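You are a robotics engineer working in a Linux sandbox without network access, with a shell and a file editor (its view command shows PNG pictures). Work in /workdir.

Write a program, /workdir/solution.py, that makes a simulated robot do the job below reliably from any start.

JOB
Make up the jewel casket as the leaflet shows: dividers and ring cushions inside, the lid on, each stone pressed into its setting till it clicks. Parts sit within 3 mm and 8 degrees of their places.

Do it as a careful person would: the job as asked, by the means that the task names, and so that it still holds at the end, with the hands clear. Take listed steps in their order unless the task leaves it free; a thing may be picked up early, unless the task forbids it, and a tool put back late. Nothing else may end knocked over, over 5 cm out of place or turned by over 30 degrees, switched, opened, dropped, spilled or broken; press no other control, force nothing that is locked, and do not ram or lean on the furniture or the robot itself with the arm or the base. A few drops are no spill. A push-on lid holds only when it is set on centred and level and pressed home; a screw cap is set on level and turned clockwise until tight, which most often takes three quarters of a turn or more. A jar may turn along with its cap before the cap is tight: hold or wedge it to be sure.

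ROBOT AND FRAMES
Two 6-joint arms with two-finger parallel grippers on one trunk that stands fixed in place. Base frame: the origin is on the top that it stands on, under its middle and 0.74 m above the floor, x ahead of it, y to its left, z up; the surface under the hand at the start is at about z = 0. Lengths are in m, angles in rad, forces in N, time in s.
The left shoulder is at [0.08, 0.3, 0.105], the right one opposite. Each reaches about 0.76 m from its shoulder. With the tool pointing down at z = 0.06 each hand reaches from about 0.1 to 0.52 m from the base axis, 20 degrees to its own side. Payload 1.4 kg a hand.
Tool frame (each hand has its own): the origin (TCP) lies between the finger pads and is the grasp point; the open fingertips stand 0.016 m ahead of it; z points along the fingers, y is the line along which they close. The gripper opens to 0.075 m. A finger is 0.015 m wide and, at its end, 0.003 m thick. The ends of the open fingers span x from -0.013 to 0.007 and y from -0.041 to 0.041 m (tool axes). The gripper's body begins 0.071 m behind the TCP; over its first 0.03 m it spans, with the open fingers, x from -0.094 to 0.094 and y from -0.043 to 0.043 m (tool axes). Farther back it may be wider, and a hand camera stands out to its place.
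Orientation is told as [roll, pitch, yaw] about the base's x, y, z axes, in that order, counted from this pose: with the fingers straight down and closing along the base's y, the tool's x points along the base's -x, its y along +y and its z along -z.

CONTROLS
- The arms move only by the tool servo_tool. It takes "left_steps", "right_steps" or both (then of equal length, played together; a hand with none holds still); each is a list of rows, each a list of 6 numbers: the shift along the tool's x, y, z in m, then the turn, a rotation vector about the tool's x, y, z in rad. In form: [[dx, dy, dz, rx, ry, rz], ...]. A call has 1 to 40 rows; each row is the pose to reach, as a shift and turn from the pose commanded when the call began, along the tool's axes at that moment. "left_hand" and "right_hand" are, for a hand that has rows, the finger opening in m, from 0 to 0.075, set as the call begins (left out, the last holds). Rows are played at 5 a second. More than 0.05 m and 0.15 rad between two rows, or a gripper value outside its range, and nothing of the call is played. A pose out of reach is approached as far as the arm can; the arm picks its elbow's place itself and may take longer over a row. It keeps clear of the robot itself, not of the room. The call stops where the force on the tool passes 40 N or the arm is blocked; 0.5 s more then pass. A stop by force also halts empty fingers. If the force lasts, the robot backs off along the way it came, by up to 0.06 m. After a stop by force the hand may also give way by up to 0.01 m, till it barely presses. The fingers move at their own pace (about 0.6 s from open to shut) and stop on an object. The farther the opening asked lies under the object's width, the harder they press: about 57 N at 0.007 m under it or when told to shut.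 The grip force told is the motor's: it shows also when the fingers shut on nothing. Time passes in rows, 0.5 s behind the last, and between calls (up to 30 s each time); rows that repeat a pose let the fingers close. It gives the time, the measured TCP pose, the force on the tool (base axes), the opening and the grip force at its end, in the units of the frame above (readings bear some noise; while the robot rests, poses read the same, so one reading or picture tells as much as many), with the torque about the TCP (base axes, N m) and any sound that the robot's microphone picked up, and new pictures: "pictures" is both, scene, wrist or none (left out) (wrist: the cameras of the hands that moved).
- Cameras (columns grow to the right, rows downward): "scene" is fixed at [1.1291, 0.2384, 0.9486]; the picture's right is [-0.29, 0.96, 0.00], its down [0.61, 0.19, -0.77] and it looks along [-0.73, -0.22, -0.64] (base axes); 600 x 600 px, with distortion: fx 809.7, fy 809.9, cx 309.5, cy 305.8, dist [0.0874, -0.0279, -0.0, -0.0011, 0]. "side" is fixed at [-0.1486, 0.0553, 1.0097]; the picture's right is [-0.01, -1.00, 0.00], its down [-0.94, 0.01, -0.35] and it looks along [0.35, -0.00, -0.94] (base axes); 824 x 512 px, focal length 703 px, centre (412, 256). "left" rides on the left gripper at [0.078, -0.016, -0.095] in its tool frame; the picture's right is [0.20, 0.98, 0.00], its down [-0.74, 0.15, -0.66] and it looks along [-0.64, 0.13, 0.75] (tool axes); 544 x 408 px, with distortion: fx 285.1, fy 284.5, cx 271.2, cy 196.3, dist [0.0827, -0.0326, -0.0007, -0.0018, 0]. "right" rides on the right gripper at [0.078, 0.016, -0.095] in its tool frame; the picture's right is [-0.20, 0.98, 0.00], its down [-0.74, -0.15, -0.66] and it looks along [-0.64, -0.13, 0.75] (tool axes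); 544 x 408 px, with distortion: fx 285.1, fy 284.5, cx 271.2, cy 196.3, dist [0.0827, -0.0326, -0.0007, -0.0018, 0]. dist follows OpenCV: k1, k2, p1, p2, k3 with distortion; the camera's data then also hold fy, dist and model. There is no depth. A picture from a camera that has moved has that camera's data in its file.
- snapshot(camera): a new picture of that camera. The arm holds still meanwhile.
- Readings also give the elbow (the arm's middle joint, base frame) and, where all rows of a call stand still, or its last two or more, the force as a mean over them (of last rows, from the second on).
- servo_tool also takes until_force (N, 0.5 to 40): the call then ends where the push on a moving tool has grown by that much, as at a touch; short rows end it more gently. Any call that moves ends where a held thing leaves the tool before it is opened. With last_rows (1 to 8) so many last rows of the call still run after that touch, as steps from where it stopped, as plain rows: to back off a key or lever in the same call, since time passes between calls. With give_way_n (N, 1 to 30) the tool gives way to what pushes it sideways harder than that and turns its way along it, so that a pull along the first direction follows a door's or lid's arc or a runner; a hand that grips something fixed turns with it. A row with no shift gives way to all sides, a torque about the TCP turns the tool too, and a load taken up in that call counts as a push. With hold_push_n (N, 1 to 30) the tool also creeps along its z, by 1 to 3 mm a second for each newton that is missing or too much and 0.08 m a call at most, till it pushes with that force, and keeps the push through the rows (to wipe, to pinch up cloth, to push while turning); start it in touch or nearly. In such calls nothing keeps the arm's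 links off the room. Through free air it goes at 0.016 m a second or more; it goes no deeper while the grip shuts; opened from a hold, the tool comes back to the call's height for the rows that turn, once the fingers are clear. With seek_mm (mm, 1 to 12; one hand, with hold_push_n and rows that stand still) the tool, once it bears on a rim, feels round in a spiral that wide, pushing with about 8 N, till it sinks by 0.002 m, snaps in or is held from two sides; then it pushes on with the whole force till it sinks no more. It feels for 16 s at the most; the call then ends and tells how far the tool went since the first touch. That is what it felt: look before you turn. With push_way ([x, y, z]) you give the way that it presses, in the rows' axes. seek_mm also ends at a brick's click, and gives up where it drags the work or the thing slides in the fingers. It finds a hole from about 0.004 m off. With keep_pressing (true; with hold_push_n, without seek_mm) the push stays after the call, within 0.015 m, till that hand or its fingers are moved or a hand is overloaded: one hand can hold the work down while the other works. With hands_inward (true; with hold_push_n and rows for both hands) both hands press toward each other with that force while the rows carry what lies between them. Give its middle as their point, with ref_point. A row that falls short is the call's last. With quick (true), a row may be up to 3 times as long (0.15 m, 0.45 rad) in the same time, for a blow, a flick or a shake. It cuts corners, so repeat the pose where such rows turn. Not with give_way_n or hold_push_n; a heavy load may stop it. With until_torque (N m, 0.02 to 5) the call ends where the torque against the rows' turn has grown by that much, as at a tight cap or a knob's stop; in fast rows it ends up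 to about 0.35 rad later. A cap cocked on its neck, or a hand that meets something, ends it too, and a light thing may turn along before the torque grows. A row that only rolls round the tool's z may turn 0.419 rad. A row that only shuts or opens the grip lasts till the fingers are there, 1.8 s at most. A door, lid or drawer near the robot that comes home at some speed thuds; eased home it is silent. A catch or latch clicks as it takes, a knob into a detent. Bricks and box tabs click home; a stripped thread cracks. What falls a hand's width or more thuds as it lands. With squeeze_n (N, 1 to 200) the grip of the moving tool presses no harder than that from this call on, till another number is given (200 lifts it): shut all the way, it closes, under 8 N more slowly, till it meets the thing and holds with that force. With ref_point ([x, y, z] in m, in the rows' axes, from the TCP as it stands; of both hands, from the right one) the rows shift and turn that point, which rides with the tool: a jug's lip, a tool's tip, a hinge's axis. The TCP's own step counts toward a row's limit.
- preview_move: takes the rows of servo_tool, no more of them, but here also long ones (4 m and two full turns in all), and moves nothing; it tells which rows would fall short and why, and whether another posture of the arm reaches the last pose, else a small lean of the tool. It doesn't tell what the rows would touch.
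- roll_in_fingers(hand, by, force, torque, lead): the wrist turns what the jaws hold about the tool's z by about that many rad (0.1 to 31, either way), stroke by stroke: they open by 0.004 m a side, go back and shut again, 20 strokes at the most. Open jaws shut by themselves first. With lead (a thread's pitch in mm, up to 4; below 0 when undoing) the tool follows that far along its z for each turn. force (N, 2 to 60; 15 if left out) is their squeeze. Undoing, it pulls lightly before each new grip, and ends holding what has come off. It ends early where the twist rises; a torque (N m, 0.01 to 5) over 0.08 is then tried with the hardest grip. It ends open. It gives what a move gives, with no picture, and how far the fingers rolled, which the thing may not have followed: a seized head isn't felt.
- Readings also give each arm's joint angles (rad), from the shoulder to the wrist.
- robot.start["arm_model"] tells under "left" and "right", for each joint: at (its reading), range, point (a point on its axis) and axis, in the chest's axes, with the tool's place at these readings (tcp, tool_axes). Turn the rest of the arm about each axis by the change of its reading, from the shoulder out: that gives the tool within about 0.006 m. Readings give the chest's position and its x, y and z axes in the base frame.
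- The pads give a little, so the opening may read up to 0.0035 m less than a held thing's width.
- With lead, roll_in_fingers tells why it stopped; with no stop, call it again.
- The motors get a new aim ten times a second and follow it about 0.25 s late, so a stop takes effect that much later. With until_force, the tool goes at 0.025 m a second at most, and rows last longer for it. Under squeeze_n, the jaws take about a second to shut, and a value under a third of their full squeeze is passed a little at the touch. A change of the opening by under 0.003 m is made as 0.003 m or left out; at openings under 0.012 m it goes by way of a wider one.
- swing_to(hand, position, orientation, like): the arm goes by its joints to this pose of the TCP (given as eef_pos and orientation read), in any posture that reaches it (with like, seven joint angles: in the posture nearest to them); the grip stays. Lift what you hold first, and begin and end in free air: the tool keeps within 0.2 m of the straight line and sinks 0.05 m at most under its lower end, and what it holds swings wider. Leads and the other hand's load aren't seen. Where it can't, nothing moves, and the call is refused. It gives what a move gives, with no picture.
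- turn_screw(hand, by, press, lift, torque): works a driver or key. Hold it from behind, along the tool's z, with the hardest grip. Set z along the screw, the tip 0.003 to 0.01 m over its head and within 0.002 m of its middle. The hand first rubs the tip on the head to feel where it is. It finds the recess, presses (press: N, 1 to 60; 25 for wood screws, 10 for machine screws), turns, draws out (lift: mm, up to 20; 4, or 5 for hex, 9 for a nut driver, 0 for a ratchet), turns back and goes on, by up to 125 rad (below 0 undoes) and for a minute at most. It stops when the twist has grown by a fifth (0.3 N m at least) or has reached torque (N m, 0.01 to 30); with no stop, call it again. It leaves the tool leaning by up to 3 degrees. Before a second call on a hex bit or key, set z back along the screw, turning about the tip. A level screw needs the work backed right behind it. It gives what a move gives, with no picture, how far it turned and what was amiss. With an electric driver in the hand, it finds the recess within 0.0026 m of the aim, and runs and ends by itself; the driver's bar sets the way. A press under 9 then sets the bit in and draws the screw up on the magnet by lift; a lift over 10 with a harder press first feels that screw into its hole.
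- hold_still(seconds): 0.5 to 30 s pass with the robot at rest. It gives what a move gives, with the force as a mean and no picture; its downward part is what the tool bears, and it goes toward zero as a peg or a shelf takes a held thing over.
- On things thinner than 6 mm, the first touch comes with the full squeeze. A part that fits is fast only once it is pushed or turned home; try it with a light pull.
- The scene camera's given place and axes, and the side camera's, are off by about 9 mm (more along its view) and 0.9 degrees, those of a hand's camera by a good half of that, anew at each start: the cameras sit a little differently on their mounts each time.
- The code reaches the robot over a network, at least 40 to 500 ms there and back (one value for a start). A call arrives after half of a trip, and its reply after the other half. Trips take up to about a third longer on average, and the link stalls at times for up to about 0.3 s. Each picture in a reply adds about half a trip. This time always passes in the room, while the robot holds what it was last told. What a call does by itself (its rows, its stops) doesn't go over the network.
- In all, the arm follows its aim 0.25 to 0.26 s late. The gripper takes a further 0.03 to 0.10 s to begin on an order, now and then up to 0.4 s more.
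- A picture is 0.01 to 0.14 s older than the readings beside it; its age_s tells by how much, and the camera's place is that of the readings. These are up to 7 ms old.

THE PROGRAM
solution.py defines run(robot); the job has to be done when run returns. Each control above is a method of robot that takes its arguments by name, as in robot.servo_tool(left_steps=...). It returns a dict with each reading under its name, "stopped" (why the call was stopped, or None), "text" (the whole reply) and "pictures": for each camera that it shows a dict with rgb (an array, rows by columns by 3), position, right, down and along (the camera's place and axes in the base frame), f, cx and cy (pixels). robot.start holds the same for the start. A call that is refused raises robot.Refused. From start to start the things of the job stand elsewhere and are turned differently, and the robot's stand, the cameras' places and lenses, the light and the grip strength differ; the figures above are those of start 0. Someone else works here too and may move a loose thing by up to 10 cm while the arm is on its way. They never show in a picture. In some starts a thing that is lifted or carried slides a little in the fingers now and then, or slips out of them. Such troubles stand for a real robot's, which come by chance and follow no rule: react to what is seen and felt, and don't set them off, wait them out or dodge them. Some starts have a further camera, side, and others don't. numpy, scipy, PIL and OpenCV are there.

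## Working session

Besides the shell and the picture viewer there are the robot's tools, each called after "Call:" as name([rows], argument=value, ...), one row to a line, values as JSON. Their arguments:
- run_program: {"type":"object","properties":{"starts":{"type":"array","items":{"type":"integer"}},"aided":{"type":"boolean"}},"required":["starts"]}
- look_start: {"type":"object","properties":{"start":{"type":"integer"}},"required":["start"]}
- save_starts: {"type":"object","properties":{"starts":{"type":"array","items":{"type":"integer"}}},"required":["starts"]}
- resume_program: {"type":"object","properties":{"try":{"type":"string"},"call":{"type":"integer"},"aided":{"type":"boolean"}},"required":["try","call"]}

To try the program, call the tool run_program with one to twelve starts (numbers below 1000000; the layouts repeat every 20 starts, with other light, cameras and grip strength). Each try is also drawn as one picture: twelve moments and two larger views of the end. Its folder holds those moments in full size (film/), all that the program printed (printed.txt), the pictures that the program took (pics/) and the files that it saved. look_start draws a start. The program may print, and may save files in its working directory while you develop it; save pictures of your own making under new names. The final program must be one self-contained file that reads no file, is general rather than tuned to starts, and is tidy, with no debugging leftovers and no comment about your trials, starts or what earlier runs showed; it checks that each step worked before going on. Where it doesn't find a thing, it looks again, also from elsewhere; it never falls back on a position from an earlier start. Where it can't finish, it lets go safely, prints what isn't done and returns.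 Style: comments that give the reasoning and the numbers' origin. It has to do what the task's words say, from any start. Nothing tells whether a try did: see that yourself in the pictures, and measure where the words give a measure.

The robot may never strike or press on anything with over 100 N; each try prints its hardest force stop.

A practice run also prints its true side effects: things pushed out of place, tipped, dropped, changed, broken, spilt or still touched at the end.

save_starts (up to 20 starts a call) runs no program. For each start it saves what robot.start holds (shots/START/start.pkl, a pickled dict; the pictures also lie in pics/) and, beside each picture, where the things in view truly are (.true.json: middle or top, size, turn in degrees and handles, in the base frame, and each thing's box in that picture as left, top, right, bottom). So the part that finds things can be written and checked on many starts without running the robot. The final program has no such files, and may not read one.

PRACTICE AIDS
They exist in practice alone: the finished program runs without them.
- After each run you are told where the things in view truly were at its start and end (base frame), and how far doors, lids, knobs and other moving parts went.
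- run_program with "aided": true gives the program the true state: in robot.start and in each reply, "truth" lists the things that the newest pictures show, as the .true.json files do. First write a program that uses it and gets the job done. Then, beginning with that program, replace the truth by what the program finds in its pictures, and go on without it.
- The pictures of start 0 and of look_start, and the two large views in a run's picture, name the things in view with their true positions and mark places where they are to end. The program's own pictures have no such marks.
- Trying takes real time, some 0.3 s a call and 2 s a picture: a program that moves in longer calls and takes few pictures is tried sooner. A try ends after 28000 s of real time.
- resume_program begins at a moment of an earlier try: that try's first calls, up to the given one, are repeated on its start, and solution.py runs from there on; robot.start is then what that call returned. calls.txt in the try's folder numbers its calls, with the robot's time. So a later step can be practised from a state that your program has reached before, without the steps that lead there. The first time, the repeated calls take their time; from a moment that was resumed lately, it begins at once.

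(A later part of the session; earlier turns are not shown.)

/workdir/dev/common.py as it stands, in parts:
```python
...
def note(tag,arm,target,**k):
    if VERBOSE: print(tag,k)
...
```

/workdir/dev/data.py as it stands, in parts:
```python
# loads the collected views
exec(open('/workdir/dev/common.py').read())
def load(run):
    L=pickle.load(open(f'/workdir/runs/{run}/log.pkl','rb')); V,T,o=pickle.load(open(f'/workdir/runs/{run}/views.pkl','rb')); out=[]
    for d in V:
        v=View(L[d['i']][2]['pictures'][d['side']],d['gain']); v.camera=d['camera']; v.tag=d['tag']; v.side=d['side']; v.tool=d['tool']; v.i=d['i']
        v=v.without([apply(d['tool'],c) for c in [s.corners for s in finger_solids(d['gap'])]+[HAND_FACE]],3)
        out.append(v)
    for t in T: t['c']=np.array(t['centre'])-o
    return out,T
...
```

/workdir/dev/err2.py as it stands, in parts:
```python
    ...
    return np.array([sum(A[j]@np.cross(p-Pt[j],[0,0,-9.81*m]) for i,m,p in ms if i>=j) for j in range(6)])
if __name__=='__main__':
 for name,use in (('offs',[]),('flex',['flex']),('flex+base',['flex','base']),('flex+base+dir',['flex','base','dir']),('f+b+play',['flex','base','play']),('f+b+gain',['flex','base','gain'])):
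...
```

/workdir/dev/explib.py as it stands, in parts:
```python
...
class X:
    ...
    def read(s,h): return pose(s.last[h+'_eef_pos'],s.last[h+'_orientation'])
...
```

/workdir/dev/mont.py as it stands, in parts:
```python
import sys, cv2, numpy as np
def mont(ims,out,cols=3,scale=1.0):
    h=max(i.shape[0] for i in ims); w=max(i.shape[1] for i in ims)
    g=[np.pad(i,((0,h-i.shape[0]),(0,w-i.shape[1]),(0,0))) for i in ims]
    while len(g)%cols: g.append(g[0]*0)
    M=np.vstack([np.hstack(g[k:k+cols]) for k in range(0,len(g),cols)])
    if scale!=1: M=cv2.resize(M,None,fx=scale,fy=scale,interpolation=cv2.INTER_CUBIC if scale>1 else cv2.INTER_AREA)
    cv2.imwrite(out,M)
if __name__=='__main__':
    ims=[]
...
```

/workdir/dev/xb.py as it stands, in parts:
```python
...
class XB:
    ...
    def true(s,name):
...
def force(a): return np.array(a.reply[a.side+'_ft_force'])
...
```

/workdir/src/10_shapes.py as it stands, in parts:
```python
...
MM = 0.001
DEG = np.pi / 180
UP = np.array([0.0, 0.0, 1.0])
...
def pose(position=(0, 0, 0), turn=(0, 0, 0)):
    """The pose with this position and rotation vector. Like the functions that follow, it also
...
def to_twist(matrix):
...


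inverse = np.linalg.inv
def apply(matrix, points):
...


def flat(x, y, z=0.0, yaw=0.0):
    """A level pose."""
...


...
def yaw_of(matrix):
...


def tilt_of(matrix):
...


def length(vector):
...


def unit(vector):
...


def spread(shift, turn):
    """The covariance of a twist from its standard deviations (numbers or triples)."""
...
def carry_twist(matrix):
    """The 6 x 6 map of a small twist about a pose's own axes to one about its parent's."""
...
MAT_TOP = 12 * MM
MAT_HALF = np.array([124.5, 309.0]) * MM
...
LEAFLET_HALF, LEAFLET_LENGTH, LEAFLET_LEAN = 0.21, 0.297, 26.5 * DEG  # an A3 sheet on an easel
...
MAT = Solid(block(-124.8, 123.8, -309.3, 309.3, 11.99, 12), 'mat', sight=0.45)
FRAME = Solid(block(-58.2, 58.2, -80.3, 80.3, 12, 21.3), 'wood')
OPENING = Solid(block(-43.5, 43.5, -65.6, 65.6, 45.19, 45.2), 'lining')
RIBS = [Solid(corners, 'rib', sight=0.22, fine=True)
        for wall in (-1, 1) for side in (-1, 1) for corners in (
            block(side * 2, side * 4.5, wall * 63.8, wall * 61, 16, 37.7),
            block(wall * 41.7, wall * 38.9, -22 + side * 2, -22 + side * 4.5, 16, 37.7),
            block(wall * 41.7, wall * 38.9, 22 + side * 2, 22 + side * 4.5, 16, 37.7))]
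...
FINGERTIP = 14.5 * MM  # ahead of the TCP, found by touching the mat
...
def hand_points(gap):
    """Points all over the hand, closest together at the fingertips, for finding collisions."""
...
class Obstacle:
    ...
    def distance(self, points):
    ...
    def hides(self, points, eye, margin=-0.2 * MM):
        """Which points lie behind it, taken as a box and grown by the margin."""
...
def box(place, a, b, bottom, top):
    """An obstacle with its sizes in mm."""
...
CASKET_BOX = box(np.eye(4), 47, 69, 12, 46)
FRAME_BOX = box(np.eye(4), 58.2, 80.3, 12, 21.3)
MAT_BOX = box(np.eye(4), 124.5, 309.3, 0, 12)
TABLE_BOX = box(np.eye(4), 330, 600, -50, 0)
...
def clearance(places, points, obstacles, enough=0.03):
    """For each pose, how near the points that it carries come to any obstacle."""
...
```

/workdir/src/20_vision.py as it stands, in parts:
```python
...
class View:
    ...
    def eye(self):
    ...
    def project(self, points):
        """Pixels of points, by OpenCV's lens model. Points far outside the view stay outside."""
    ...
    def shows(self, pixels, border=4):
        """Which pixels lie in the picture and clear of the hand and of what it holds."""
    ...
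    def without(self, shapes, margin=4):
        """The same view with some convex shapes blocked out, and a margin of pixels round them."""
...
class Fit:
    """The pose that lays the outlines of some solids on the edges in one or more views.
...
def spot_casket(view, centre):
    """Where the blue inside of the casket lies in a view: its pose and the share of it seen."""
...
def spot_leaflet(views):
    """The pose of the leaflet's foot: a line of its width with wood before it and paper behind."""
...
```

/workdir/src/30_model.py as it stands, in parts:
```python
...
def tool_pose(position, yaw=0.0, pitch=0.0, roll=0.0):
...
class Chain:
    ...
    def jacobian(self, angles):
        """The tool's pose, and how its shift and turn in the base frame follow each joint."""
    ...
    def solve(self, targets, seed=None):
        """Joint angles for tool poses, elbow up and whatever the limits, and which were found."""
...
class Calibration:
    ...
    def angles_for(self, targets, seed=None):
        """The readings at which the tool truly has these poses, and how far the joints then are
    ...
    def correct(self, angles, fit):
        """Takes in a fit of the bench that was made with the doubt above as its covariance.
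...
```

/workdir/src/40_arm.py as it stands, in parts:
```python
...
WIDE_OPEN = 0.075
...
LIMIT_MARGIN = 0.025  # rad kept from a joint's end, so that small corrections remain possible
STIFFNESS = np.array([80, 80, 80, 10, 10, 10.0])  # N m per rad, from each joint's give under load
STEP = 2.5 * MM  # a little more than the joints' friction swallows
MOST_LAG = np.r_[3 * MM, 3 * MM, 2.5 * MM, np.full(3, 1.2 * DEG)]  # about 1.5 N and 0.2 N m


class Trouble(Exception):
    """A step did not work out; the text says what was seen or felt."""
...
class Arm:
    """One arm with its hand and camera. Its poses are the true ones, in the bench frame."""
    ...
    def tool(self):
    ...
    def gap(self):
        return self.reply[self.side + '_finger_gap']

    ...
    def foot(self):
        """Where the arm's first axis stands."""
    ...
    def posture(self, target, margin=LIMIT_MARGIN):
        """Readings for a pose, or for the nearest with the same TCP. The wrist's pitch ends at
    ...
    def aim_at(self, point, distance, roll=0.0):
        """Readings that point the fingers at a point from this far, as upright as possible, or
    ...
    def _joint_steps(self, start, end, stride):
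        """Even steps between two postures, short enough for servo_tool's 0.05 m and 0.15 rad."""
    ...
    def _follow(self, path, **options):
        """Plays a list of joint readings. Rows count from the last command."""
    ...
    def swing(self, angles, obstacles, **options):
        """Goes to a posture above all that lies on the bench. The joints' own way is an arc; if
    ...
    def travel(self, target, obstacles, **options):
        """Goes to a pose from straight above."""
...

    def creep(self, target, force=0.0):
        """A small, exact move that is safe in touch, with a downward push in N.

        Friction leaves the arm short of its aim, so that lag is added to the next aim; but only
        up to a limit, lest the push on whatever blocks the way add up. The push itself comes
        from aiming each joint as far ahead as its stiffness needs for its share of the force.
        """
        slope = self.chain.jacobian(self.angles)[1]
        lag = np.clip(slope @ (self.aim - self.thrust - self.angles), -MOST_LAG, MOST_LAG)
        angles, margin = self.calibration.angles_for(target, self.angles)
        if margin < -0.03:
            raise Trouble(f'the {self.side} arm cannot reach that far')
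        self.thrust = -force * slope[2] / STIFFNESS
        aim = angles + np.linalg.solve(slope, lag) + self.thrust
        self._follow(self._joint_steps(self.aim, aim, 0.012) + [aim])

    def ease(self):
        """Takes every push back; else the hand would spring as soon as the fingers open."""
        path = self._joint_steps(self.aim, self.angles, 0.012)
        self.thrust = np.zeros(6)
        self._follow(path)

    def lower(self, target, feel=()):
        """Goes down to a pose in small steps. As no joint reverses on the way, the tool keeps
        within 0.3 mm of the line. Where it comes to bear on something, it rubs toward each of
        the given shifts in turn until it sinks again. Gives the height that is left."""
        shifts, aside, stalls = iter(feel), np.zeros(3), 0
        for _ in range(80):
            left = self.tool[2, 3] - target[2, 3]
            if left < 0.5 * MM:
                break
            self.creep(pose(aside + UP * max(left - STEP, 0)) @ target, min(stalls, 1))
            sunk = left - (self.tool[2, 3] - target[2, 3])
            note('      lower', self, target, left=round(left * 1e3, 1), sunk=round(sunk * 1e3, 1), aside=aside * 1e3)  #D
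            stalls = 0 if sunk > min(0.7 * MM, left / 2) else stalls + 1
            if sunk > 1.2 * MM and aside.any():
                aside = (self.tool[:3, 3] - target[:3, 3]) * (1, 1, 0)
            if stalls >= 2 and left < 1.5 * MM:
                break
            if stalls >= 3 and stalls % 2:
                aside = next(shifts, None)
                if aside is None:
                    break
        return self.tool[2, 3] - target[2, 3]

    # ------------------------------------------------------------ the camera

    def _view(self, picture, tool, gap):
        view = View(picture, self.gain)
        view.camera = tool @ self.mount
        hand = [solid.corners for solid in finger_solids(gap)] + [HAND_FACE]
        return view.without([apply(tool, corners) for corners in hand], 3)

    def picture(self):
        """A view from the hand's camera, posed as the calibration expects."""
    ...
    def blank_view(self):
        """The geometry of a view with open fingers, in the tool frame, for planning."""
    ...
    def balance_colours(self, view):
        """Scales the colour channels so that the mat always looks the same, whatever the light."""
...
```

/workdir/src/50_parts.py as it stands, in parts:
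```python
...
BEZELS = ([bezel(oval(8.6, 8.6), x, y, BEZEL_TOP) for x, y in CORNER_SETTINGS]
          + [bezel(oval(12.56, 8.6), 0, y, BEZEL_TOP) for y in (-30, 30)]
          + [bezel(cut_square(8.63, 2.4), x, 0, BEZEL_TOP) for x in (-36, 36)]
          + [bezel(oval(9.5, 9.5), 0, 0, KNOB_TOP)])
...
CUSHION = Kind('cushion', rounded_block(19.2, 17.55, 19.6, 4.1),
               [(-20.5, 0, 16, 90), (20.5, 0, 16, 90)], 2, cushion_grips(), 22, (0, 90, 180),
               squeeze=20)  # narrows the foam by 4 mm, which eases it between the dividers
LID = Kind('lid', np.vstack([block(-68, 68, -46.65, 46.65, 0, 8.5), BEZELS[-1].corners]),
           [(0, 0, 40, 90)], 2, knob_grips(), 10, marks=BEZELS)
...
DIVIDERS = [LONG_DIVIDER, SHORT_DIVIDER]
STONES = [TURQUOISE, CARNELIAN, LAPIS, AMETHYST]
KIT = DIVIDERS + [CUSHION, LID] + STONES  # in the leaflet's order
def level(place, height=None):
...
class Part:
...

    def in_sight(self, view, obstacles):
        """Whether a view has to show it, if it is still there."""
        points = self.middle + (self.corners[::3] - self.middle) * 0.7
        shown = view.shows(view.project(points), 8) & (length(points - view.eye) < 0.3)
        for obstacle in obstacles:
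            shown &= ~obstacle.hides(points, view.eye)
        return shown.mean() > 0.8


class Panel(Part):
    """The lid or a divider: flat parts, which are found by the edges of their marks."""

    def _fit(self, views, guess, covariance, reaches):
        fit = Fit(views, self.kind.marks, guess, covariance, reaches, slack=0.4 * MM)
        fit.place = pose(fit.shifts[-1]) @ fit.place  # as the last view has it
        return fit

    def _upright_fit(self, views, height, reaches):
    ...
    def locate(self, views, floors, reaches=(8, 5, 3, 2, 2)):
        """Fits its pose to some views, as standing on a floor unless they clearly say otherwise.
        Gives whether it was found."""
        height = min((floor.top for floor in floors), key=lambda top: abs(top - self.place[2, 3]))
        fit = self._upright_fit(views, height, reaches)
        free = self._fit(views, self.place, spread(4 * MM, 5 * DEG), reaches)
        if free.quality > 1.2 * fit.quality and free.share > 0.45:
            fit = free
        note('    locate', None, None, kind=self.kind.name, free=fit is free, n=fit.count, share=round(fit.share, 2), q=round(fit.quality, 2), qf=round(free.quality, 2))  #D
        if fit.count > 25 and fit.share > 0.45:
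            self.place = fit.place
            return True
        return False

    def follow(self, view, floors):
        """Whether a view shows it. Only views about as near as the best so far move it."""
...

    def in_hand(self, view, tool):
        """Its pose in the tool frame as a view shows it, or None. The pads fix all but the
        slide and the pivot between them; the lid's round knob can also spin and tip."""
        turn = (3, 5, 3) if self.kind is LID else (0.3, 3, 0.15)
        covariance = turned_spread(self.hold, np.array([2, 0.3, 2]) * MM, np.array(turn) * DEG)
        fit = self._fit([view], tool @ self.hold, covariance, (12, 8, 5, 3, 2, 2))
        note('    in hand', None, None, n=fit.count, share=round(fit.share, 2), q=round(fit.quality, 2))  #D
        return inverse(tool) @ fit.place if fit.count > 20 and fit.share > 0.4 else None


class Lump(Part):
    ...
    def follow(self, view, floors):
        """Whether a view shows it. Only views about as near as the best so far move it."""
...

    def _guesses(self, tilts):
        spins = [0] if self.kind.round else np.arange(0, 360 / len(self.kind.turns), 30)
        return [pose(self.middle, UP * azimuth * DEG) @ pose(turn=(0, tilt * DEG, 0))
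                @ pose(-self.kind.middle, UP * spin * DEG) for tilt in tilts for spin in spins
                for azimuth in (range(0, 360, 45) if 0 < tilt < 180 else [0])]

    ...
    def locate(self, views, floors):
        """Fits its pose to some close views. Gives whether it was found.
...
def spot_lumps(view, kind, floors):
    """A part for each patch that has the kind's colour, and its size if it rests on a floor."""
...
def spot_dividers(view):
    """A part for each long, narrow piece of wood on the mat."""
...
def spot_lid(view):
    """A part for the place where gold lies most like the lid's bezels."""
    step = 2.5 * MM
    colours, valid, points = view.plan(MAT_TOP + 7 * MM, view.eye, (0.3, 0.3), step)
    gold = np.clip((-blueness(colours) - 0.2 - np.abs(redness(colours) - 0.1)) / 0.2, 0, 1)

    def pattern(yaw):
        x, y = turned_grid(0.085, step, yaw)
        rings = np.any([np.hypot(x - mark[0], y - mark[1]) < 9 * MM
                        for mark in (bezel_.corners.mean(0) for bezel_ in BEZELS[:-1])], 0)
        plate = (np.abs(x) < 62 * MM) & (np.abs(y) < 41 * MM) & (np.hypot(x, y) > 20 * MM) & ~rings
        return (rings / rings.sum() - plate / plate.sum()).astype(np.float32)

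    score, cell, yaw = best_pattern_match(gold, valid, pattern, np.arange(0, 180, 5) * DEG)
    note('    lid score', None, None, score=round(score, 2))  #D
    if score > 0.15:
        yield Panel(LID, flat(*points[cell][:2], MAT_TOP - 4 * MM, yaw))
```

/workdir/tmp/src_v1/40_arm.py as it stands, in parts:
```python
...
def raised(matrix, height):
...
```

View /workdir/tmp/m.png

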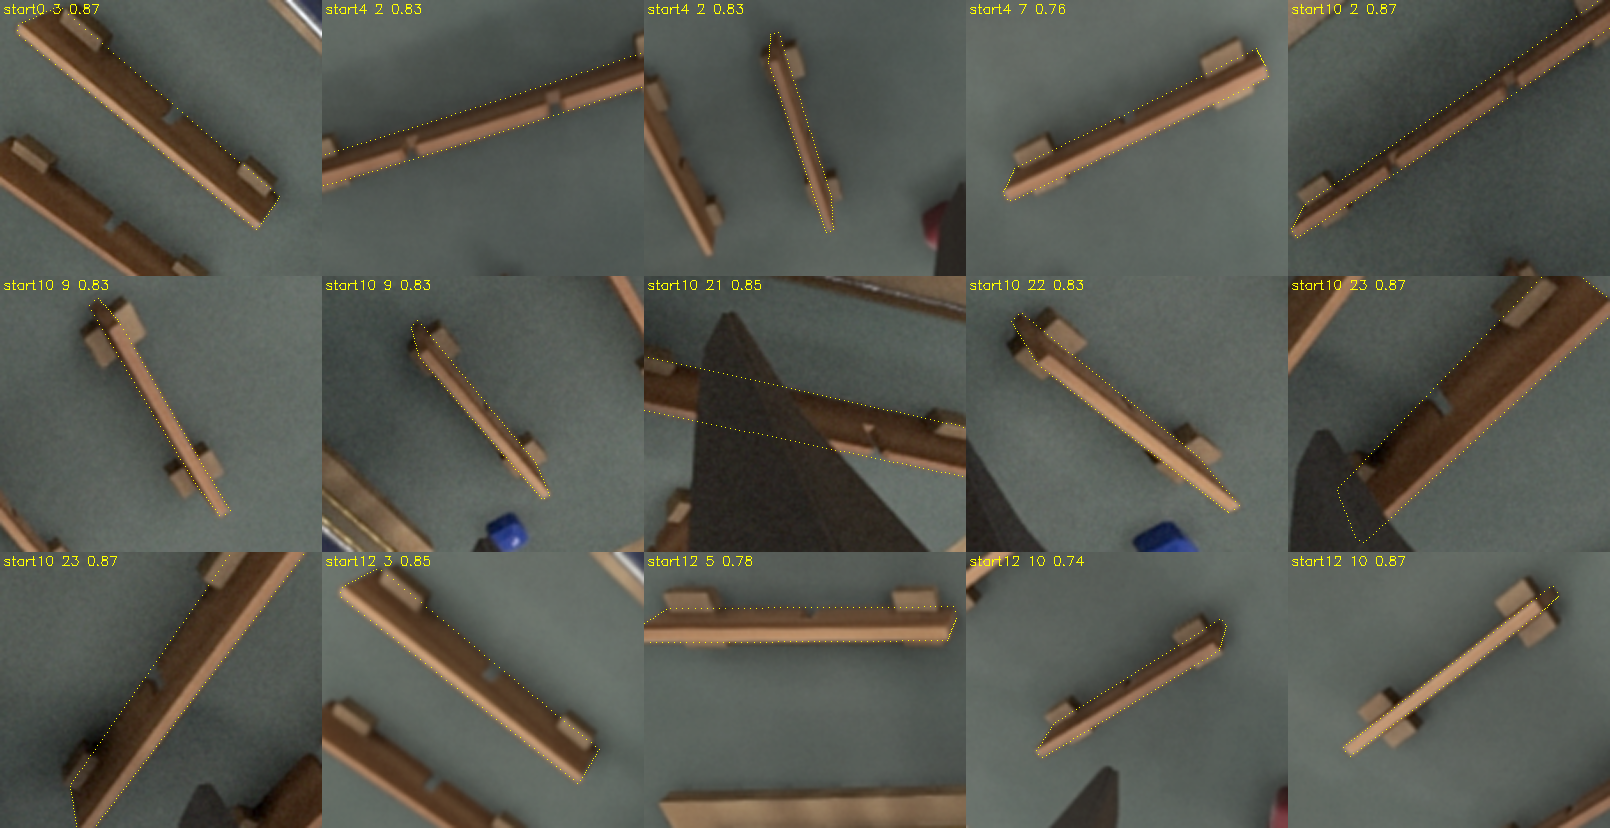

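```bash
cd /workdir; python3 - <<'E'
p='/workdir/src/50_parts.py'; s=open(p).read()
s=s.replace('''        free = self._fit(views, self.place, spread(4 * MM, 5 * DEG), reaches)
        if free.quality > 1.2 * fit.quality and free.share > 0.45:
            fit = free
        note('    locate', None, None, kind=self.kind.name, free=fit is free, n=fit.count, share=round(fit.share, 2), q=round(fit.quality, 2), qf=round(free.quality, 2))  #D
''','''        if fit.quality < 0.55:
            free = self._fit(views, self.place, spread(4 * MM, 5 * DEG), reaches)
            fit = free if free.quality > fit.quality + 0.15 else fit
        if len(views) > 1: note('    locate', None, None, kind=self.kind.name, tilt=round(tilt_of(fit.place) / DEG, 1), n=fit.count, share=round(fit.share, 2), q=round(fit.quality, 2))  #D
''')
s=s.replace("""    note('    lid score', None, None, score=round(score, 2))  #D
""","")
open(p,'w').write(s)
p='/workdir/src/40_arm.py'; s=open(p).read()
old=s[s.index('    def creep(self'):s.index('    def ease(self')]
new='''    def creep(self, target, force=0.0, most_lag=MOST_LAG):
        """A small, exact move that is safe in touch, with a downward push in N.

        Friction leaves the arm short of its aim, so that lag is added to the next aim; but only
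        up to a limit, lest the push on whatever blocks the way add up. The push itself comes
        from aiming each joint as far ahead as its stiffness needs for its share of the force.
        """
        slope = self.chain.jacobian(self.angles)[1]
        lag = np.clip(slope @ (self.aim - self.thrust - self.angles), -most_lag, most_lag)
        angles, margin = self.calibration.angles_for(target, self.angles)
        if margin < -0.03:
            raise Trouble(f'the {self.side} arm cannot reach that far')
        self.thrust = -force * slope[2] / STIFFNESS
        aim = angles + np.linalg.solve(slope, lag) + self.thrust
        self._follow(self._joint_steps(self.aim, aim, 0.012) + [aim])

'''
s=s.replace(old,new)
old=s[s.index('    def lower(self'):s.index('    # ------------------------------------------------------------ the camera')]
new='''    def lower(self, target, feel=(), push=1.0):
        """Goes down to a pose in small steps. As no joint reverses on the way, the tool keeps
        within 0.3 mm of the line. Where it comes to bear on something, it adds the push (N), and
        then rubs toward each shift in feel until it sinks again. Gives the height that is left."""
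        shifts, aside, stalls = iter(feel), np.zeros(3), 0
        for _ in range(120):
            left = self.tool[2, 3] - target[2, 3]
            if left < 0.5 * MM:
                break
            self.creep(pose(aside + UP * max(left - STEP, 0)) @ target, push * (stalls > 0),
                       RUBBING_LAG if stalls >= 3 else MOST_LAG)
            sunk = left - (self.tool[2, 3] - target[2, 3])
            note('      lower', self, target, sunk=round(sunk * 1e3, 1), aside=aside * 1e3)  #D
            stalls = 0 if sunk > min(0.7 * MM, left / 2) else stalls + 1
            if stalls == 0 and aside.any():
                aside = (self.tool[:3, 3] - target[:3, 3]) * (1, 1, 0)
            if stalls >= 2 and left < 1.2 * MM:
                break
            if stalls and stalls % 3 == 0:
                aside = next(shifts, None)
                if aside is None:
                    break
        return self.tool[2, 3] - target[2, 3]

'''
s=s.replace(old,new)
s=s.replace('''  # about 1.5 N and 0.2 N m
''','''  # about 1.5 N and 0.2 N m
RUBBING_LAG = MOST_LAG * (3, 3, 1, 1, 1, 1)
''')
open(p,'w').write(s)
E
cat > src/60_bench.py <<'E'


# ---------------------------------------------------------------- the bench

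class Bench:
    """What is known of the bench and the things on it, and the looking that keeps it known."""

    def __init__(self, robot):
        self.arms = [Arm(robot, 'right'), Arm(robot, 'left')]
        self.casket = np.eye(4)  # it has about 1 mm of play in its frame
        self.lid = None  # the part, once it is on the casket
        self.leaflet = None
        self.parts = []
        self.clips = []

    def loose(self, kind):
        return [part for part in self.parts if part.kind is kind and part.seat is None]

    def free_seats(self, kind):
        taken = [part.seat for part in self.parts if part.kind is kind]
        return [seat for seat in range(len(kind.seats)) if seat not in taken]

    def seat_pose(self, kind, seat):
        return (self.lid.place if kind in STONES else self.casket) @ kind.seats[seat]

    def missing(self, kind):
        return len(self.loose(kind)) < len(self.free_seats(kind))

    # ------------------------------------------------------------ what is in the way

    def furniture(self):
        """The tall things. Until the leaflet is located, it counts as wide and near."""
        things = [box(self.arms[0].calibration.base, radius, None, 0, top)  # the robot's mast
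                  for radius, top in ((50, 45), (40, 95), (22, 1000))]
        for arm in self.arms:
            things += [box(pose(arm.foot), 40, None, 0, 60), box(pose(arm.foot), 55, None, 60, 160)]
        place, half = (flat(0.135, 0), 300) if self.leaflet is None else (self.leaflet, 215)
        easel = place @ pose(turn=(0, LEAFLET_LEAN, 0)) @ pose((0.1, 0, 0))
        workbench = flat(0, 0.78)  # stands on the table, 0.27 m beyond the end of the mat
        return things + [box(easel, 102, half, -100, LEAFLET_LENGTH / MM),
                         box(workbench, 600, 200, 0, 165)]

    def floors(self):
        """The level tops that a part may rest on."""
        inside = (box(self.lid.place, 68, 46.65, -28, 8.5) if self.lid
                  else box(self.casket, 42, 64, 12, 16))
        return [TABLE_BOX, MAT_BOX, FRAME_BOX, inside]

    def walls(self):
        return [box(self.casket @ flat(side * x * MM, side * y * MM), a, b, 12, 46)
                for side in (-1, 1) for x, y, a, b in ((44.5, 0, 2.5, 69), (0, 66.5, 47, 2.5))]

    def obstacles(self, but=None):
        """All that stands still, but for one part."""
        parts = [part for part in self.parts if part is not but and part.hold is None]
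        return (self.furniture() + self.floors() + self.walls() + self.clips
                + [obstacle for part in parts for obstacle in part.obstacles()])

    # ------------------------------------------------------------ moving the arms about

    def park(self, arm):
        """Brings an arm out to its own side, clear of the other one and of the workbench."""
        outward = 1 if arm.side == 'left' else -1
        aside = np.clip(0.5 - abs(arm.foot[1]), 0, 0.1) if arm.placed else 0.05
        place = tool_pose(arm.foot + (0.15, outward * aside, 0.16), outward * aside * 6)
        if length(arm.tool[:3, 3] - place[:3, 3]) > 0.03:
            arm.swing(arm.posture(place), self.furniture() if self.leaflet is not None else [])

    def make_way(self, arm):
        for other in self.arms:
            if other is not arm:
                self.park(other)

    def go(self, arm, target, **options):
        self.make_way(arm)
        arm.travel(target, self.furniture(), **options)

    # ------------------------------------------------------------ looking

    def look(self, arm):
        """Takes a picture and learns all that it can tell."""
        view = arm.picture()
        clear = view
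        if arm.load is not None:
            arm.load.place = arm.tool @ arm.load.hold
            clear = view.without([arm.load.corners], 8)
        self._track(arm, clear)
        view.camera = clear.camera
        if arm.load is not None:
            arm.load.place = arm.tool @ arm.load.hold
        self._follow_casket(clear)
        self._follow_parts(clear)
        return view

    def _track(self, arm, view):
        """Corrects the arm's calibration by the outlines of the mat and the frame."""
        untouched = all(part.seat is None and part.hold is None for part in self.parts)
        marks = [MAT, FRAME] + ([OPENING] + RIBS if untouched else [])
        doubt = arm.calibration.doubt(arm.angles)
        ahead = carry_twist(pose(-apply(arm.tool, (0, 0, 0.05))))[:3]
        pixels = np.sqrt(np.linalg.eigvalsh(ahead @ doubt @ ahead.T).max()) * view.focal[0] / 0.2
        reaches = [reach for reach in (20, 14, 10) if reach < 5 * pixels] + [6, 4, 3, 2, 2]
        fit = Fit([view], marks, np.eye(4), doubt, reaches, hidden_on_bench)
        before = arm.tool  #D
        if fit.count > 30 and fit.share > 0.3:
            arm.calibration.correct(arm.angles, fit)
            view.camera = arm.tool @ arm.mount
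        note('    track', arm, before, n=fit.count, share=round(fit.share, 2))  #D

    def _follow_casket(self, view):
        """Fits the casket, or the lid on it, to this very view. What is left of the calibration's
        error then shifts hand and target alike."""
        covariance = spread((MM, MM, 0.4 * MM), np.array([0.15, 0.15, 0.6]) * DEG)
        fitted = [part for part in self.parts if part.seat is not None]
        if length(view.eye) > 0.3:
            return
        if self.lid:
            stones = [part.corners for part in fitted if part.kind in STONES]
            guess = level(self.lid.place, LID.seats[0][2, 3])
            fit = Fit([view.without(stones, 2)], BEZELS, guess, covariance, (5, 3, 2, 2))
        else:
            fit = Fit([view], [OPENING] + RIBS, level(self.casket, 0), covariance, (5, 3, 2, 2),
                      hidden_on_bench)
        note('    casket', None, None, lid=bool(self.lid), n=fit.count, share=round(fit.share, 2), at=to_twist(fit.place) * np.r_[[1e3] * 3, [1 / DEG] * 3])  #D
        if fit.count < 40 or fit.share < 0.35:
            return
        if self.lid:
            self.lid.place = fit.place
        else:
            self.casket = fit.place
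        for part in fitted:
            if part is not self.lid and (part.kind in STONES) == bool(self.lid):
                part.place = self.seat_pose(part.kind, part.seat)

    def _follow_parts(self, view):
        """Keeps the list of loose parts true, since someone may move them."""
        floors, screens = self.floors(), self.walls() + self.furniture()
        for part in [part for part in self.parts if part.seat is None and part.hold is None]:
            if part.follow(view, floors):
                part.misses = 0
            elif part.in_sight(view, self.obstacles(part)):
                part.misses += 2 if length(part.middle - view.eye) < 0.22 else 1
                if part.misses >= 2:
                    note('    lost', None, None, kind=part.kind.name, at=part.middle * 1e3)  #D
                    self.parts.remove(part)
        spotted = [part for kind in [CUSHION] + STONES if self.free_seats(kind)
                   for part in spot_lumps(view, kind, floors)]
        if any(self.missing(kind) for kind in DIVIDERS):
            spotted += spot_dividers(view)
        if self.missing(LID):
            spotted += spot_lid(view)
        for part in spotted:
            hidden = any(screen.hides(part.middle, view.eye, 3 * MM) for screen in screens)
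            if not hidden and not self._known(part, view) and part.confirm(view, floors):
                note('    new', None, None, kind=part.kind.name, at=part.middle * 1e3)  #D
                self._add(part)

    def _known(self, part, view):
        ray = unit(part.middle - view.eye)
        return any(length(np.cross(other.middle - view.eye, ray)) < min(part.kind.radius, 0.02) + 5 * MM
                   for other in self.parts if other.kind is part.kind)

    def _add(self, part):
        self.parts.append(part)
        if part.kind in DIVIDERS:  # it stands in two clips, which stay behind
            self.clips += [box(part.place @ flat(end * (part.kind.size[0] - 10 * MM), 0), 7, 8.5, 0, 8)
                           for end in (-1, 1)]

    # ------------------------------------------------------------ searching

    def _find_casket(self, arm):
        """Finds the casket from the base frame; from then on the arm works in the bench frame."""
        # Both arms have to reach it, so it stands near the middle line, about 0.3 m ahead.
        guesses = ([apply(inverse(other.calibration.base), (0, 0, 0))
                    for other in self.arms if other.placed]
                   + [np.array([0.29, y, 0]) for y in (-0.07, 0.08, -0.22, 0.22)])
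        for _ in range(9):
            angles = arm.aim_at(guesses.pop(0), 0.17) if guesses else None
            if angles is None:
                continue
            arm.swing(angles, [], gap=WIDE_OPEN)
            view = arm.picture()
            place, share = spot_casket(view, (0.3, 0))
            fit = Fit([view], [OPENING, FRAME], place, spread(0.01, 0.08), (14, 10, 7, 5, 3),
                      hidden_on_bench)
            if share > 0.6 and fit.share > 0.5:
                middle = apply(fit.place, UP * 0.03)
                arm.calibration.base = inverse(flat(*middle[:2], 0, yaw_of(fit.place)))
                arm.placed = True
                view.camera = arm.tool @ arm.mount
                self._track(arm, view)
                arm.balance_colours(view)
                return view
            if share > 0.15:
                guesses.insert(0, place[:3, 3])
        raise Trouble(f'the {arm.side} camera did not find the casket')

    def _viewpoints(self, interest):
        """Moves one hand at a time to where it shows the most of what is still unseen, and yields
        its arm. The interest is a function that gives a weight for each place on the table."""
        cells = np.array(list(itertools.product(np.arange(-0.28, 0.29, 0.02),
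                                                np.arange(-0.54, 0.55, 0.02), [MAT_TOP])))
        furniture, hand = self.furniture(), hand_points(WIDE_OPEN)
        weights = interest(cells) * np.all([thing.distance(cells) > 0 for thing in furniture], 0)
        options = []
        for arm in self.arms:
            view, mount = arm.blank_view(), arm.mount
            for x, y, roll in itertools.product((-0.2, -0.13, -0.06, 0.02, 0.1),
                                                np.arange(-0.4, 0.41, 0.1), (-1.3, 0, 1.3)):
                aim = np.array([x, y, 0])
                angles = arm.aim_at(aim, 0.16, roll) if 0.1 < length(aim - arm.foot) < 0.46 else None
                if angles is None or clearance(arm.calibration.tool(angles), hand, furniture) < 0.02:
                    continue
                view.camera = arm.calibration.tool(angles) @ mount
                around = view.project(cells) + np.array([(0, 0), (12, 0), (-12, 0), (0, 12)])[:, None]
                seen = view.shows(around, 14).all(0) & (length(cells - view.eye) < 0.34)
                for screen in [CASKET_BOX] + furniture:
                    seen &= ~screen.hides(cells, view.eye, 8 * MM)
                options.append((arm, angles, seen))
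        arm = None
        while options:
            gains = [weights[seen].sum() * (1.5 if other is arm else 1) for other, _, seen in options]
            arm, angles, seen = options.pop(int(np.argmax(gains)))
            weights = np.where(seen, weights * 0.1, weights)
            self.make_way(arm)
            arm.swing(angles, furniture, gap=WIDE_OPEN)
            yield arm

    def survey(self):
        """Locates the casket, the leaflet and, as far as possible, every part."""
        views = []
        for arm in self.arms:
            views.append(self._find_casket(arm))
            self.park(arm)
        stops = self._viewpoints(lambda cells: 0.05 + (np.abs(cells[:, :2]) < (0.2, 0.4)).all(1))
        for arm in itertools.islice(stops, 8):
            views.append(arm.picture())
            self._track(arm, views[-1])
        self.leaflet = spot_leaflet(views)
        for view in views:
            self._follow_parts(view)
        for _ in range(10):
            if any(self.missing(kind) for kind in KIT):
                self.look(next(stops))

    def search(self, kind, near):
        """Looks for a part that is not where it was, from there outward."""
        stops = self._viewpoints(lambda cells: 1 / (0.1 + length(cells - near)) ** 3)
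        for _ in range(20):
            if self.loose(kind):
                return
            self.look(next(stops))
        if not self.loose(kind):
            raise Trouble(f'no {kind.name} is to be seen')
E
cat > src/70_planner.py <<'E'


# ---------------------------------------------------------------- choosing grips and places

MOST_LEAN = 43 * DEG  # beyond it, the gripper's body reaches as low as the fingertips
SPARES = (16 * MM, 7 * MM)  # how much wider than a part the fingers open: if there is room, if not
RELEASE = 6 * MM  # how much wider they open to let go
CUSHION_DROP = 12 * MM  # a cushion is let go this high over its seat, with the fingers clear

Pick = collections.namedtuple('Pick', 'score arm tool gap direct lean')
Put = collections.namedtuple('Put', 'tool seat turn')


def lean_in(hold):
    """The angle between the fingers and the upright of the part that they hold."""
    return np.arccos(np.clip(-hold[..., 2, 2], -1, 1))


class Planner:
    """Chooses the arm, the grip and the place. A part that one grip cannot bring home, because it
    lies on its side or out of one arm's reach, is set down on the mat on its way."""

    def __init__(self, bench):
        self.bench = bench

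    @staticmethod
    def rate(arm, tools, gap, lead, obstacles):
        """Rates tool poses up to 1, by the room that the joints and the hand have left, and
        as -inf where they have too little, there or a lead higher up."""
        scores = np.full(len(tools), -np.inf)
        index = np.flatnonzero(tools[:, 2, 2] < -np.cos(MOST_LEAN))
        if len(index):
            margins = np.minimum(arm.margins(tools[index]), arm.margins(raised(tools[index], lead)))
            index, margins = index[margins > LIMIT_MARGIN], margins[margins > LIMIT_MARGIN]
        if len(index):
            hand = hand_points(gap)
            tips = apply(tools[index], (0, 0, FINGERTIP))[:, 2].min()
            # Heights are known best, so the fingertips may come closer to what lies below them.
            below = clearance(tools[index], hand, [o for o in obstacles if o.top < tips], 2 * MM)
            beside = clearance(tools[index], hand, [o for o in obstacles if o.top >= tips], 8 * MM)
            quality = np.min([margins / 0.15, beside / (8 * MM), np.minimum(below / (2 * MM) + 0.2, 1)], 0)
            scores[index] = np.where(np.minimum(below, beside) > 0.8 * MM, quality, -np.inf)
        return scores

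    def _rate_puts(self, arm, part, holds, widths):
        """Tool poses and their scores for each hold, free seat and turn of the part."""
        kind, bench = part.kind, self.bench
        seats = bench.free_seats(kind)
        goals = np.array([bench.seat_pose(kind, seat) for seat in seats])[:, None] @ kind.turns
        tools = raised(goals, CUSHION_DROP * (kind is CUSHION)) @ inverse(holds)[:, None, None]
        scores = self.rate(arm, tools.reshape(-1, 4, 4), max(widths) + RELEASE, kind.lead,
                           bench.obstacles(part)).reshape(tools.shape[:3])
        # The lid's pinch is weak against twisting, and the others' against a push from aside.
        scores[lean_in(holds) > 25 * DEG] = -np.inf
        return tools, scores, seats

    def put(self, arm, part):
        """The best way to a seat with the part held as it is, or None."""
        if abs(part.hold[1, 2]) > np.sin(6 * DEG):
            return None
        tools, scores, seats = self._rate_puts(arm, part, part.hold[None], [arm.gap + MM])
        seat, turn = np.unravel_index(scores.argmax(), scores.shape[1:])
        if not np.isfinite(scores.max()):
            return None
        return Put(tools[0, seat, turn], seats[seat], part.kind.turns[turn])

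    def prospects(self, part):
        """For each arm and grip, the score of the best way to a seat."""
        grips = part.kind.grips
        fine = [k for k, grip_ in enumerate(grips) if not grip_.rough and lean_in(grip_.pose) < 25 * DEG]
        holds = inverse(np.array([grips[k].pose for k in fine]))
        prospects = {arm: np.full(len(grips), -np.inf) for arm in self.bench.arms}
        for arm in self.bench.arms:
            scores = self._rate_puts(arm, part, holds, [grips[k].width for k in fine])[1]
            prospects[arm][fine] = scores.max((1, 2))
        return prospects

    def pick(self, part, prospects, place=None, shunned=()):
        """The best way to take a part where it lies or would lie, or None. Ways like the shunned
        picks, which have failed, come last."""
        kind, obstacles = part.kind, self.bench.obstacles(part)
        place = part.place if place is None else place
        poses, widths, _, faults = (np.array(column) for column in zip(*kind.grips))
        tools = place @ kind.turns[:, None] @ poses
        picks = []
        for arm, spare, width in itertools.product(self.bench.arms, SPARES, set(widths)):
            own = np.flatnonzero(widths == width)
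            if length(place[:3, 3] - arm.foot) > 0.62:
                continue
            scores = self.rate(arm, tools[:, own].reshape(-1, 4, 4), width + spare, 12 * MM,
                               obstacles).reshape(len(tools), len(own))
            direct = np.isfinite(prospects[arm][own])
            scores = np.where(direct, np.minimum(scores, prospects[arm][own]) + 3, scores)
            scores -= faults[own] + 0.3 * (spare < SPARES[0])
            # Other things being equal, the hand stays turned as it is.
            scores += 0.05 * tools[:, own, :3, 0] @ arm.tool[:3, 0]
            for failed in shunned:
                alike = (tools[:, own, :3, :3] * failed.tool[:3, :3]).sum((2, 3)) > 1 + 2 * np.cos(20 * DEG)
                scores -= 2.0 * (alike & (failed.arm is arm))
            turn, k = np.unravel_index(scores.argmax(), scores.shape)
            picks.append(Pick(scores[turn, k], arm, tools[turn, own[k]], width + spare, direct[k],
                              lean_in(poses[own[k]])))
        best = max(picks, key=lambda pick: pick.score, default=None)
        return best if best and np.isfinite(best.score) else None

    def _free_spots(self, part, arms):
        """Places on the mat with room for a part, those that both arms reach easily first."""
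        spots = np.array(list(itertools.product(np.arange(-0.1, 0.101, 0.02),
                                                np.arange(-0.28, 0.281, 0.02), [MAT_TOP + 5 * MM])))
        reach = length(part.kind.size[:2])
        room = np.min([obstacle.distance(spots) for obstacle in self.bench.obstacles(part)
                       if obstacle.top > MAT_TOP + MM], 0) - reach
        inside = (MAT_HALF - np.abs(spots[:, :2])).min(1) - reach
        strain = np.max([np.abs(length(spots - arm.foot) - 0.28) for arm in arms], 0)
        order = np.argsort(strain - 2 * np.minimum(room, 0.04))
        return [spots[k] * (1, 1, 0) for k in order if room[k] > 8 * MM and inside[k] > 0]

    def stop(self, arm, part):
        """The tool pose at which to set the held part down so that its next grip is a better one.

        Let go with up to 32 degrees of tilt, a stone or cushion falls on its foot (it tips over at
        about 45). If the hand cannot lean far enough for that, the part is laid on its side.
        """
        kind, prospects = part.kind, self.prospects(part)
        finishers = [other for other in self.bench.arms if np.isfinite(prospects[other]).any()]
        pitches = np.arange(-42, 43, 3) * DEG
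        tilts = tilt_of(np.array([tool_pose((0, 0, 0), 0, pitch) for pitch in pitches]) @ part.hold)
        costs = np.where(tilts < (32 if len(kind.rests) > 1 else 6) * DEG, tilts,
                         1 + np.abs(tilts - 90 * DEG) if len(kind.rests) > 1 else np.inf)
        turned = np.array([[tool_pose((0, 0, 0), yaw, pitch) for pitch in pitches]
                           for yaw in np.arange(0, 360, 20) * DEG]).reshape(-1, 4, 4)
        costs, held = np.tile(costs, len(turned) // len(pitches)), turned @ part.hold
        shifts = -apply(held, kind.middle)
        shifts[:, 2] = MAT_TOP - apply(held, kind.corners)[..., 2].min(1)
        helper = arm if arm in finishers or not finishers else finishers[0]
        options, obstacles = [], self.bench.obstacles(part)
        for spot in self._free_spots(part, [arm, helper])[:40:2]:
            tools = pose(spot + shifts) @ turned
            scores = self.rate(arm, tools, arm.gap + RELEASE + MM, 8 * MM, obstacles) / 6 - costs
            for k in np.argsort(-scores)[:12:3]:
                if not np.isfinite(scores[k]):
                    break
                lying = tools[k] @ part.hold
                upright = costs[k] < 1
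                rest = flat(*spot[:2], MAT_TOP, yaw_of(lying)) if upright else lying
                pick = self.pick(part, prospects, rest)
                if pick:
                    good = pick.direct if upright else pick.lean < 66 * DEG
                    options.append((scores[k] + good + 0.2 * min(pick.score - 3 * pick.direct, 0.5), tools[k]))
                    if good and upright and pick.score > 3.3 and scores[k] + costs.min() > -0.25:
                        return tools[k]
            if len(options) >= 24:
                break
        return max(options, key=lambda option: option[0])[1] if options else None

    def side_view(self, part, pick):
        """A tool pose from which the camera of the picking arm sees a part close, aslant and from
        another side than it will at the pick. Outlines from two sides tell how the part lies."""
        arm, obstacles = pick.arm, self.bench.obstacles()
        first = unit(apply(raised(pick.tool, HOVER), arm.mount[:3, 3]) - part.middle)
        tools = np.array([pose(part.middle, UP * yaw) @ tool_pose((-back, 0, height), 0, pitch)
                          for yaw in np.arange(0, 360, 20) * DEG for back in (0, 0.035)
                          for height in (0.06, 0.085) for pitch in np.array([-20, 0, 20]) * DEG])
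        scores = self.rate(arm, tools, WIDE_OPEN, 0, obstacles)
        scores[clearance(tools, hand_points(WIDE_OPEN), obstacles) < 0.012] = -np.inf
        view, others = arm.blank_view(), self.bench.obstacles(part)
        for k in np.flatnonzero(np.isfinite(scores)):
            view.camera = tools[k] @ arm.mount
            sight = view.eye - part.middle
            apart = np.arccos(min(unit(sight) @ first, 1))
            scores[k] = (scores[k] / 2 + min(apart / (50 * DEG), 1) - abs(unit(sight)[2] - 0.68)
                         - 3 * length(sight) + 2 * part.share_in_sight(view, others))
        return tools[scores.argmax()] if np.isfinite(scores.max()) else None
E
python3 - <<'E'
p='/workdir/src/50_parts.py'; s=open(p).read()
old=s[s.index('    def in_sight(self'):s.index('class Panel(Part)')]
new='''    def share_in_sight(self, view, obstacles):
        """How much of it a view has to show, if it is still there."""
        points = self.middle + (self.corners - self.middle)[::1 + len(self.kind.corners) // 20] * 0.8
        shown = view.shows(view.project(points), 8) & (length(points - view.eye) < 0.3)
        for obstacle in obstacles:
            if shown.any() and obstacle.top > self.middle[2]:
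                shown &= ~obstacle.hides(points, view.eye)
        return shown.mean()

    def confirm(self, view, floors):
        """Whether what was spotted in a view is truly such a part."""
        return self.follow(view, floors)


'''
s=s.replace(old,new)
s=s.replace('''    def in_hand(self, view, tool):
        """Its pose in the tool frame as a view shows it, or None. The pads''','''    def confirm(self, view, floors):
        self.seen_from = length(self.middle - view.eye)
        return self.locate([view], floors, (14, 10, 7, 5, 3, 2, 2))

    def in_hand(self, view, tool):
        """Its pose in the tool frame as a view shows it, or None. The pads''')
s=s.replace('''    def _guesses(self, tilts):''','''    confirm = follow

    def _guesses(self, tilts):''')
s=s.replace('''
    def confirm(self, view, floors):
        """Whether what was spotted in a view is truly such a part."""
        return self.follow(view, floors)
''','')
s=s.replace('''    def confirm(self, view, floors):
        self.seen_from''','''    def confirm(self, view, floors):
        """Whether what was spotted in a view is truly such a part."""
        self.seen_from''')
open(p,'w').write(s)
p='/workdir/src/60_bench.py'; s=open(p).read()
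s=s.replace("elif part.in_sight(view, self.obstacles(part)):","elif part.share_in_sight(view, self.obstacles(part)) > 0.8:")
open(p,'w').write(s)
p='/workdir/src/70_planner.py'; s=open(p).read()
s=s.replace("CUSHION_DROP =","HOVER = 30 * MM  # the height over a part or a seat from which the hand takes its aim\nCUSHION_DROP =")
open(p,'w').write(s)
E
cat > dev/dry.py <<'E'
# planner dry run on all layouts, from the true places
exec(open('/workdir/dev/common.py').read())
import json,time
def layout(n):
    st=pickle.load(open(f'/workdir/shots/{n}/start.pkl','rb')); T=[]
    for f in sorted(glob.glob(f'/workdir/shots/{n}/pics/*.true.json')):
        d=json.load(open(f)); d=d if isinstance(d,list) else d.get('things',d)
        for t in d:
            if not any(t['name']==u['name'] and t['centre']==u['centre'] for u in T): T.append(t)
    return st,T
class R: pass
def make(n,rng=None):
    st,T=layout(n); r=R(); r.start=st; B=Bench(r)
    o=np.array([t for t in T if 'long' in t['name']][0]['centre'])+[.085,-.2,-.023]
    for a in B.arms:
        a.calibration.base=pose(-o); a.placed=True
        if rng: a.calibration.state[6:12]=rng.normal(size=6)*np.array([.6,.9,.9,2.5,2,2.2])*DEG
    lf=[t for t in T if 'leaflet' in t['name']]
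    B.leaflet=flat(lf[0]['centre'][0]-o[0]-.093,lf[0]['centre'][1]-o[1],0,(lf[0]['yaw']+90)*DEG) if lf else flat(.155,0)
    for t in T:
        k=[k for k in KIT if k.name in t['name']]
        if not k: continue
        k=k[0]; c=np.array(t['centre'])-o; ti=t['tilt']*DEG; R0=flat(0,0,0,t['yaw']*DEG)
        if k in(CUSHION,LID) and ti>0:
            e=np.abs(c[:2])-MAT_HALF; d=np.eye(3)[e.argmax()]*np.sign(c[e.argmax()]); R0=pose(turn=np.cross(UP,d)*ti)@R0
        elif ti>0: R0=R0@pose(turn=(ti,0,0))
        P=pose(c)@R0@pose(-k.middle)
        if k.round and ti>0: P=P@flat(0,0,0,np.arctan2(P[2,1],P[2,0]))
        B._add((Panel if k.marks else Lump)(k,P))
    return B
def dry(n,rng=None):
    B=make(n,rng); P=Planner(B); out=[]; t0=time.time()
    for kind in KIT:
        for _ in range(len(B.loose(kind))):
            part=B.loose(kind)[0]; s=kind.name[:2]+':'
            for hop in range(5):
                pr=P.prospects(part); pk=P.pick(part,pr)
                if pk is None: s+='NOPICK'; break
                a=pk.arm; sv=P.side_view(part,pk)
                s+='%s%d%s(%.1f)'%(a.side[0],round(pk.lean/DEG),'' if sv is not None else '!sv',pk.score-3*pk.direct)
                part.hold=inverse(pk.tool)@part.place; a.reply=dict(a.reply); a.reply[a.side+'_finger_gap']=2*np.abs(apply(part.hold,kind.corners)[:,1]).max()-.0012 if kind is not LID else .0196
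                pt=P.put(a,part) if pk.direct else None
                if pt: part.seat=pt.seat; part.place=B.seat_pose(kind,pt.seat); part.hold=None; break
                if kind in DIVIDERS: s+='NOPUT'; break
                tl=P.stop(a,part)
                if tl is None: s+='NOSTOP'; break
                Q=tl@part.hold; part.hold=None; s+='>t%d>'%(tilt_of(Q)/DEG); m=apply(Q,kind.middle)
                if tilt_of(Q)<40*DEG: part.place=flat(m[0],m[1],MAT_TOP,yaw_of(Q))
                else:
                    ax=unit(np.cross(UP,Q[:3,2])); part.place=pose((m[0],m[1],MAT_TOP+kind.size[1]))@pose(turn=ax*(np.pi/2-tilt_of(Q)))@pose(-m)@Q
            if part.seat is None: part.hold=None; part.seat=B.free_seats(kind)[0]; part.place=B.seat_pose(kind,part.seat); s+='FAIL'
            if kind is LID: B.lid=part
            out.append(s)
    print(n,' '.join(o for o in out if 'ALL' in os.environ or not(o.count('(')==1 and o[4]=='0' and float(o[o.index('(')+1:o.index(')')])>.6)),'%.0fs'%(time.time()-t0),flush=True)
if __name__=='__main__':
    for n in (map(int,sys.argv[1:]) if len(sys.argv)>1 else range(20)): dry(n)
E
ls shots/0 shots/0/pics; head -c 400 shots/0/pics/*scene*.true.json; python3 dev/dry.py 0 1
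```

```text
shots/0:
pics
start.pkl

shots/0/pics:
000_left.json
000_left.png
000_left.true.json
000_right.json
000_right.png
000_right.true.json
000_scene.json
000_scene.png
000_scene.true.json
000_side.json
000_side.png
000_side.true.json
{"time_s": 0.0, "things": [{"name": "long divider", "centre": [0.18, 0.202, 0.023], "size": [0.127, 0.003, 0.022], "yaw": -90.0, "tilt": 0, "foot_top_z": [0.012, 0.034], "box": [415, 356, 496, 383]}, {"name": "short divider", "centre": [0.275, 0.137, 0.023], "size": [0.083, 0.003, 0.022], "yaw": 0.0, "tilt": 0, "foot_top_z": [0.012, 0.034], "box": [396, 379, 410, 428]}, {"name": "short divider", "Traceback (most recent call last):
  File "/workdir/dev/dry.py", line 56, in <module>
    for n in (map(int,sys.argv[1:]) if len(sys.argv)>1 else range(20)): dry(n)
                                                                        ~~~^^^
  File "/workdir/dev/dry.py", line 37, in dry
    pr=P.prospects(part); pk=P.pick(part,pr)
                             ~~~~~~^^^^^^^^^
  File "/workdir/src/70_planner.py", line 97, in pick
    scores += 0.05 * tools[:, own, :3, 0] @ arm.tool[:3, 0]
ValueError: operands could not be broadcast together with shapes (2,36) (36,2) (2,36) 
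```

```bash
cd /workdir; python3 - <<'E'
p='/workdir/src/70_planner.py'; s=open(p).read()
old=s[s.index("        tools = place @ kind.turns[:, None] @ poses"):s.index("        best = max(picks")]
new='''        picks = []
        for arm, spare, width in itertools.product(self.bench.arms, SPARES, set(widths)):
            if length(place[:3, 3] - arm.foot) > 0.62:
                continue
            own = np.tile(np.flatnonzero(widths == width), len(kind.turns))
            tools = place @ np.repeat(kind.turns, (widths == width).sum(), 0) @ poses[own]
            scores = self.rate(arm, tools, width + spare, 12 * MM, obstacles)
            direct = np.isfinite(prospects[arm][own])
            scores = np.where(direct, np.minimum(scores, prospects[arm][own]) + 3, scores)
            scores -= faults[own] + 0.3 * (spare < SPARES[0])
            scores += 0.05 * tools[:, :3, 0] @ arm.tool[:3, 0]  # the hand rather stays as it is
            for failed in shunned:
                change = length(to_twist(inverse(failed.tool) @ tools)[:, 3:])
                scores -= (failed.arm is arm) * (change < 20 * DEG)
            k = scores.argmax()
            picks.append(Pick(scores[k], arm, tools[k], width + spare, direct[k],
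                              lean_in(poses[own[k]])))
'''
s=s.replace(old,new); open(p,'w').write(s)
E
(python3 dev/dry.py 0 1 2 3 4 5 6 7 8 9 > tmp/d0.txt 2>&1 &  python3 dev/dry.py 10 11 12 13 14 15 16 17 18 19 > tmp/d1.txt 2>&1; wait); cat tmp/d0.txt tmp/d1.txt
```

```text
Still running in the background as job /tmp/bash_jobs.1000/5b01d8f49588 (pid 3317).
```

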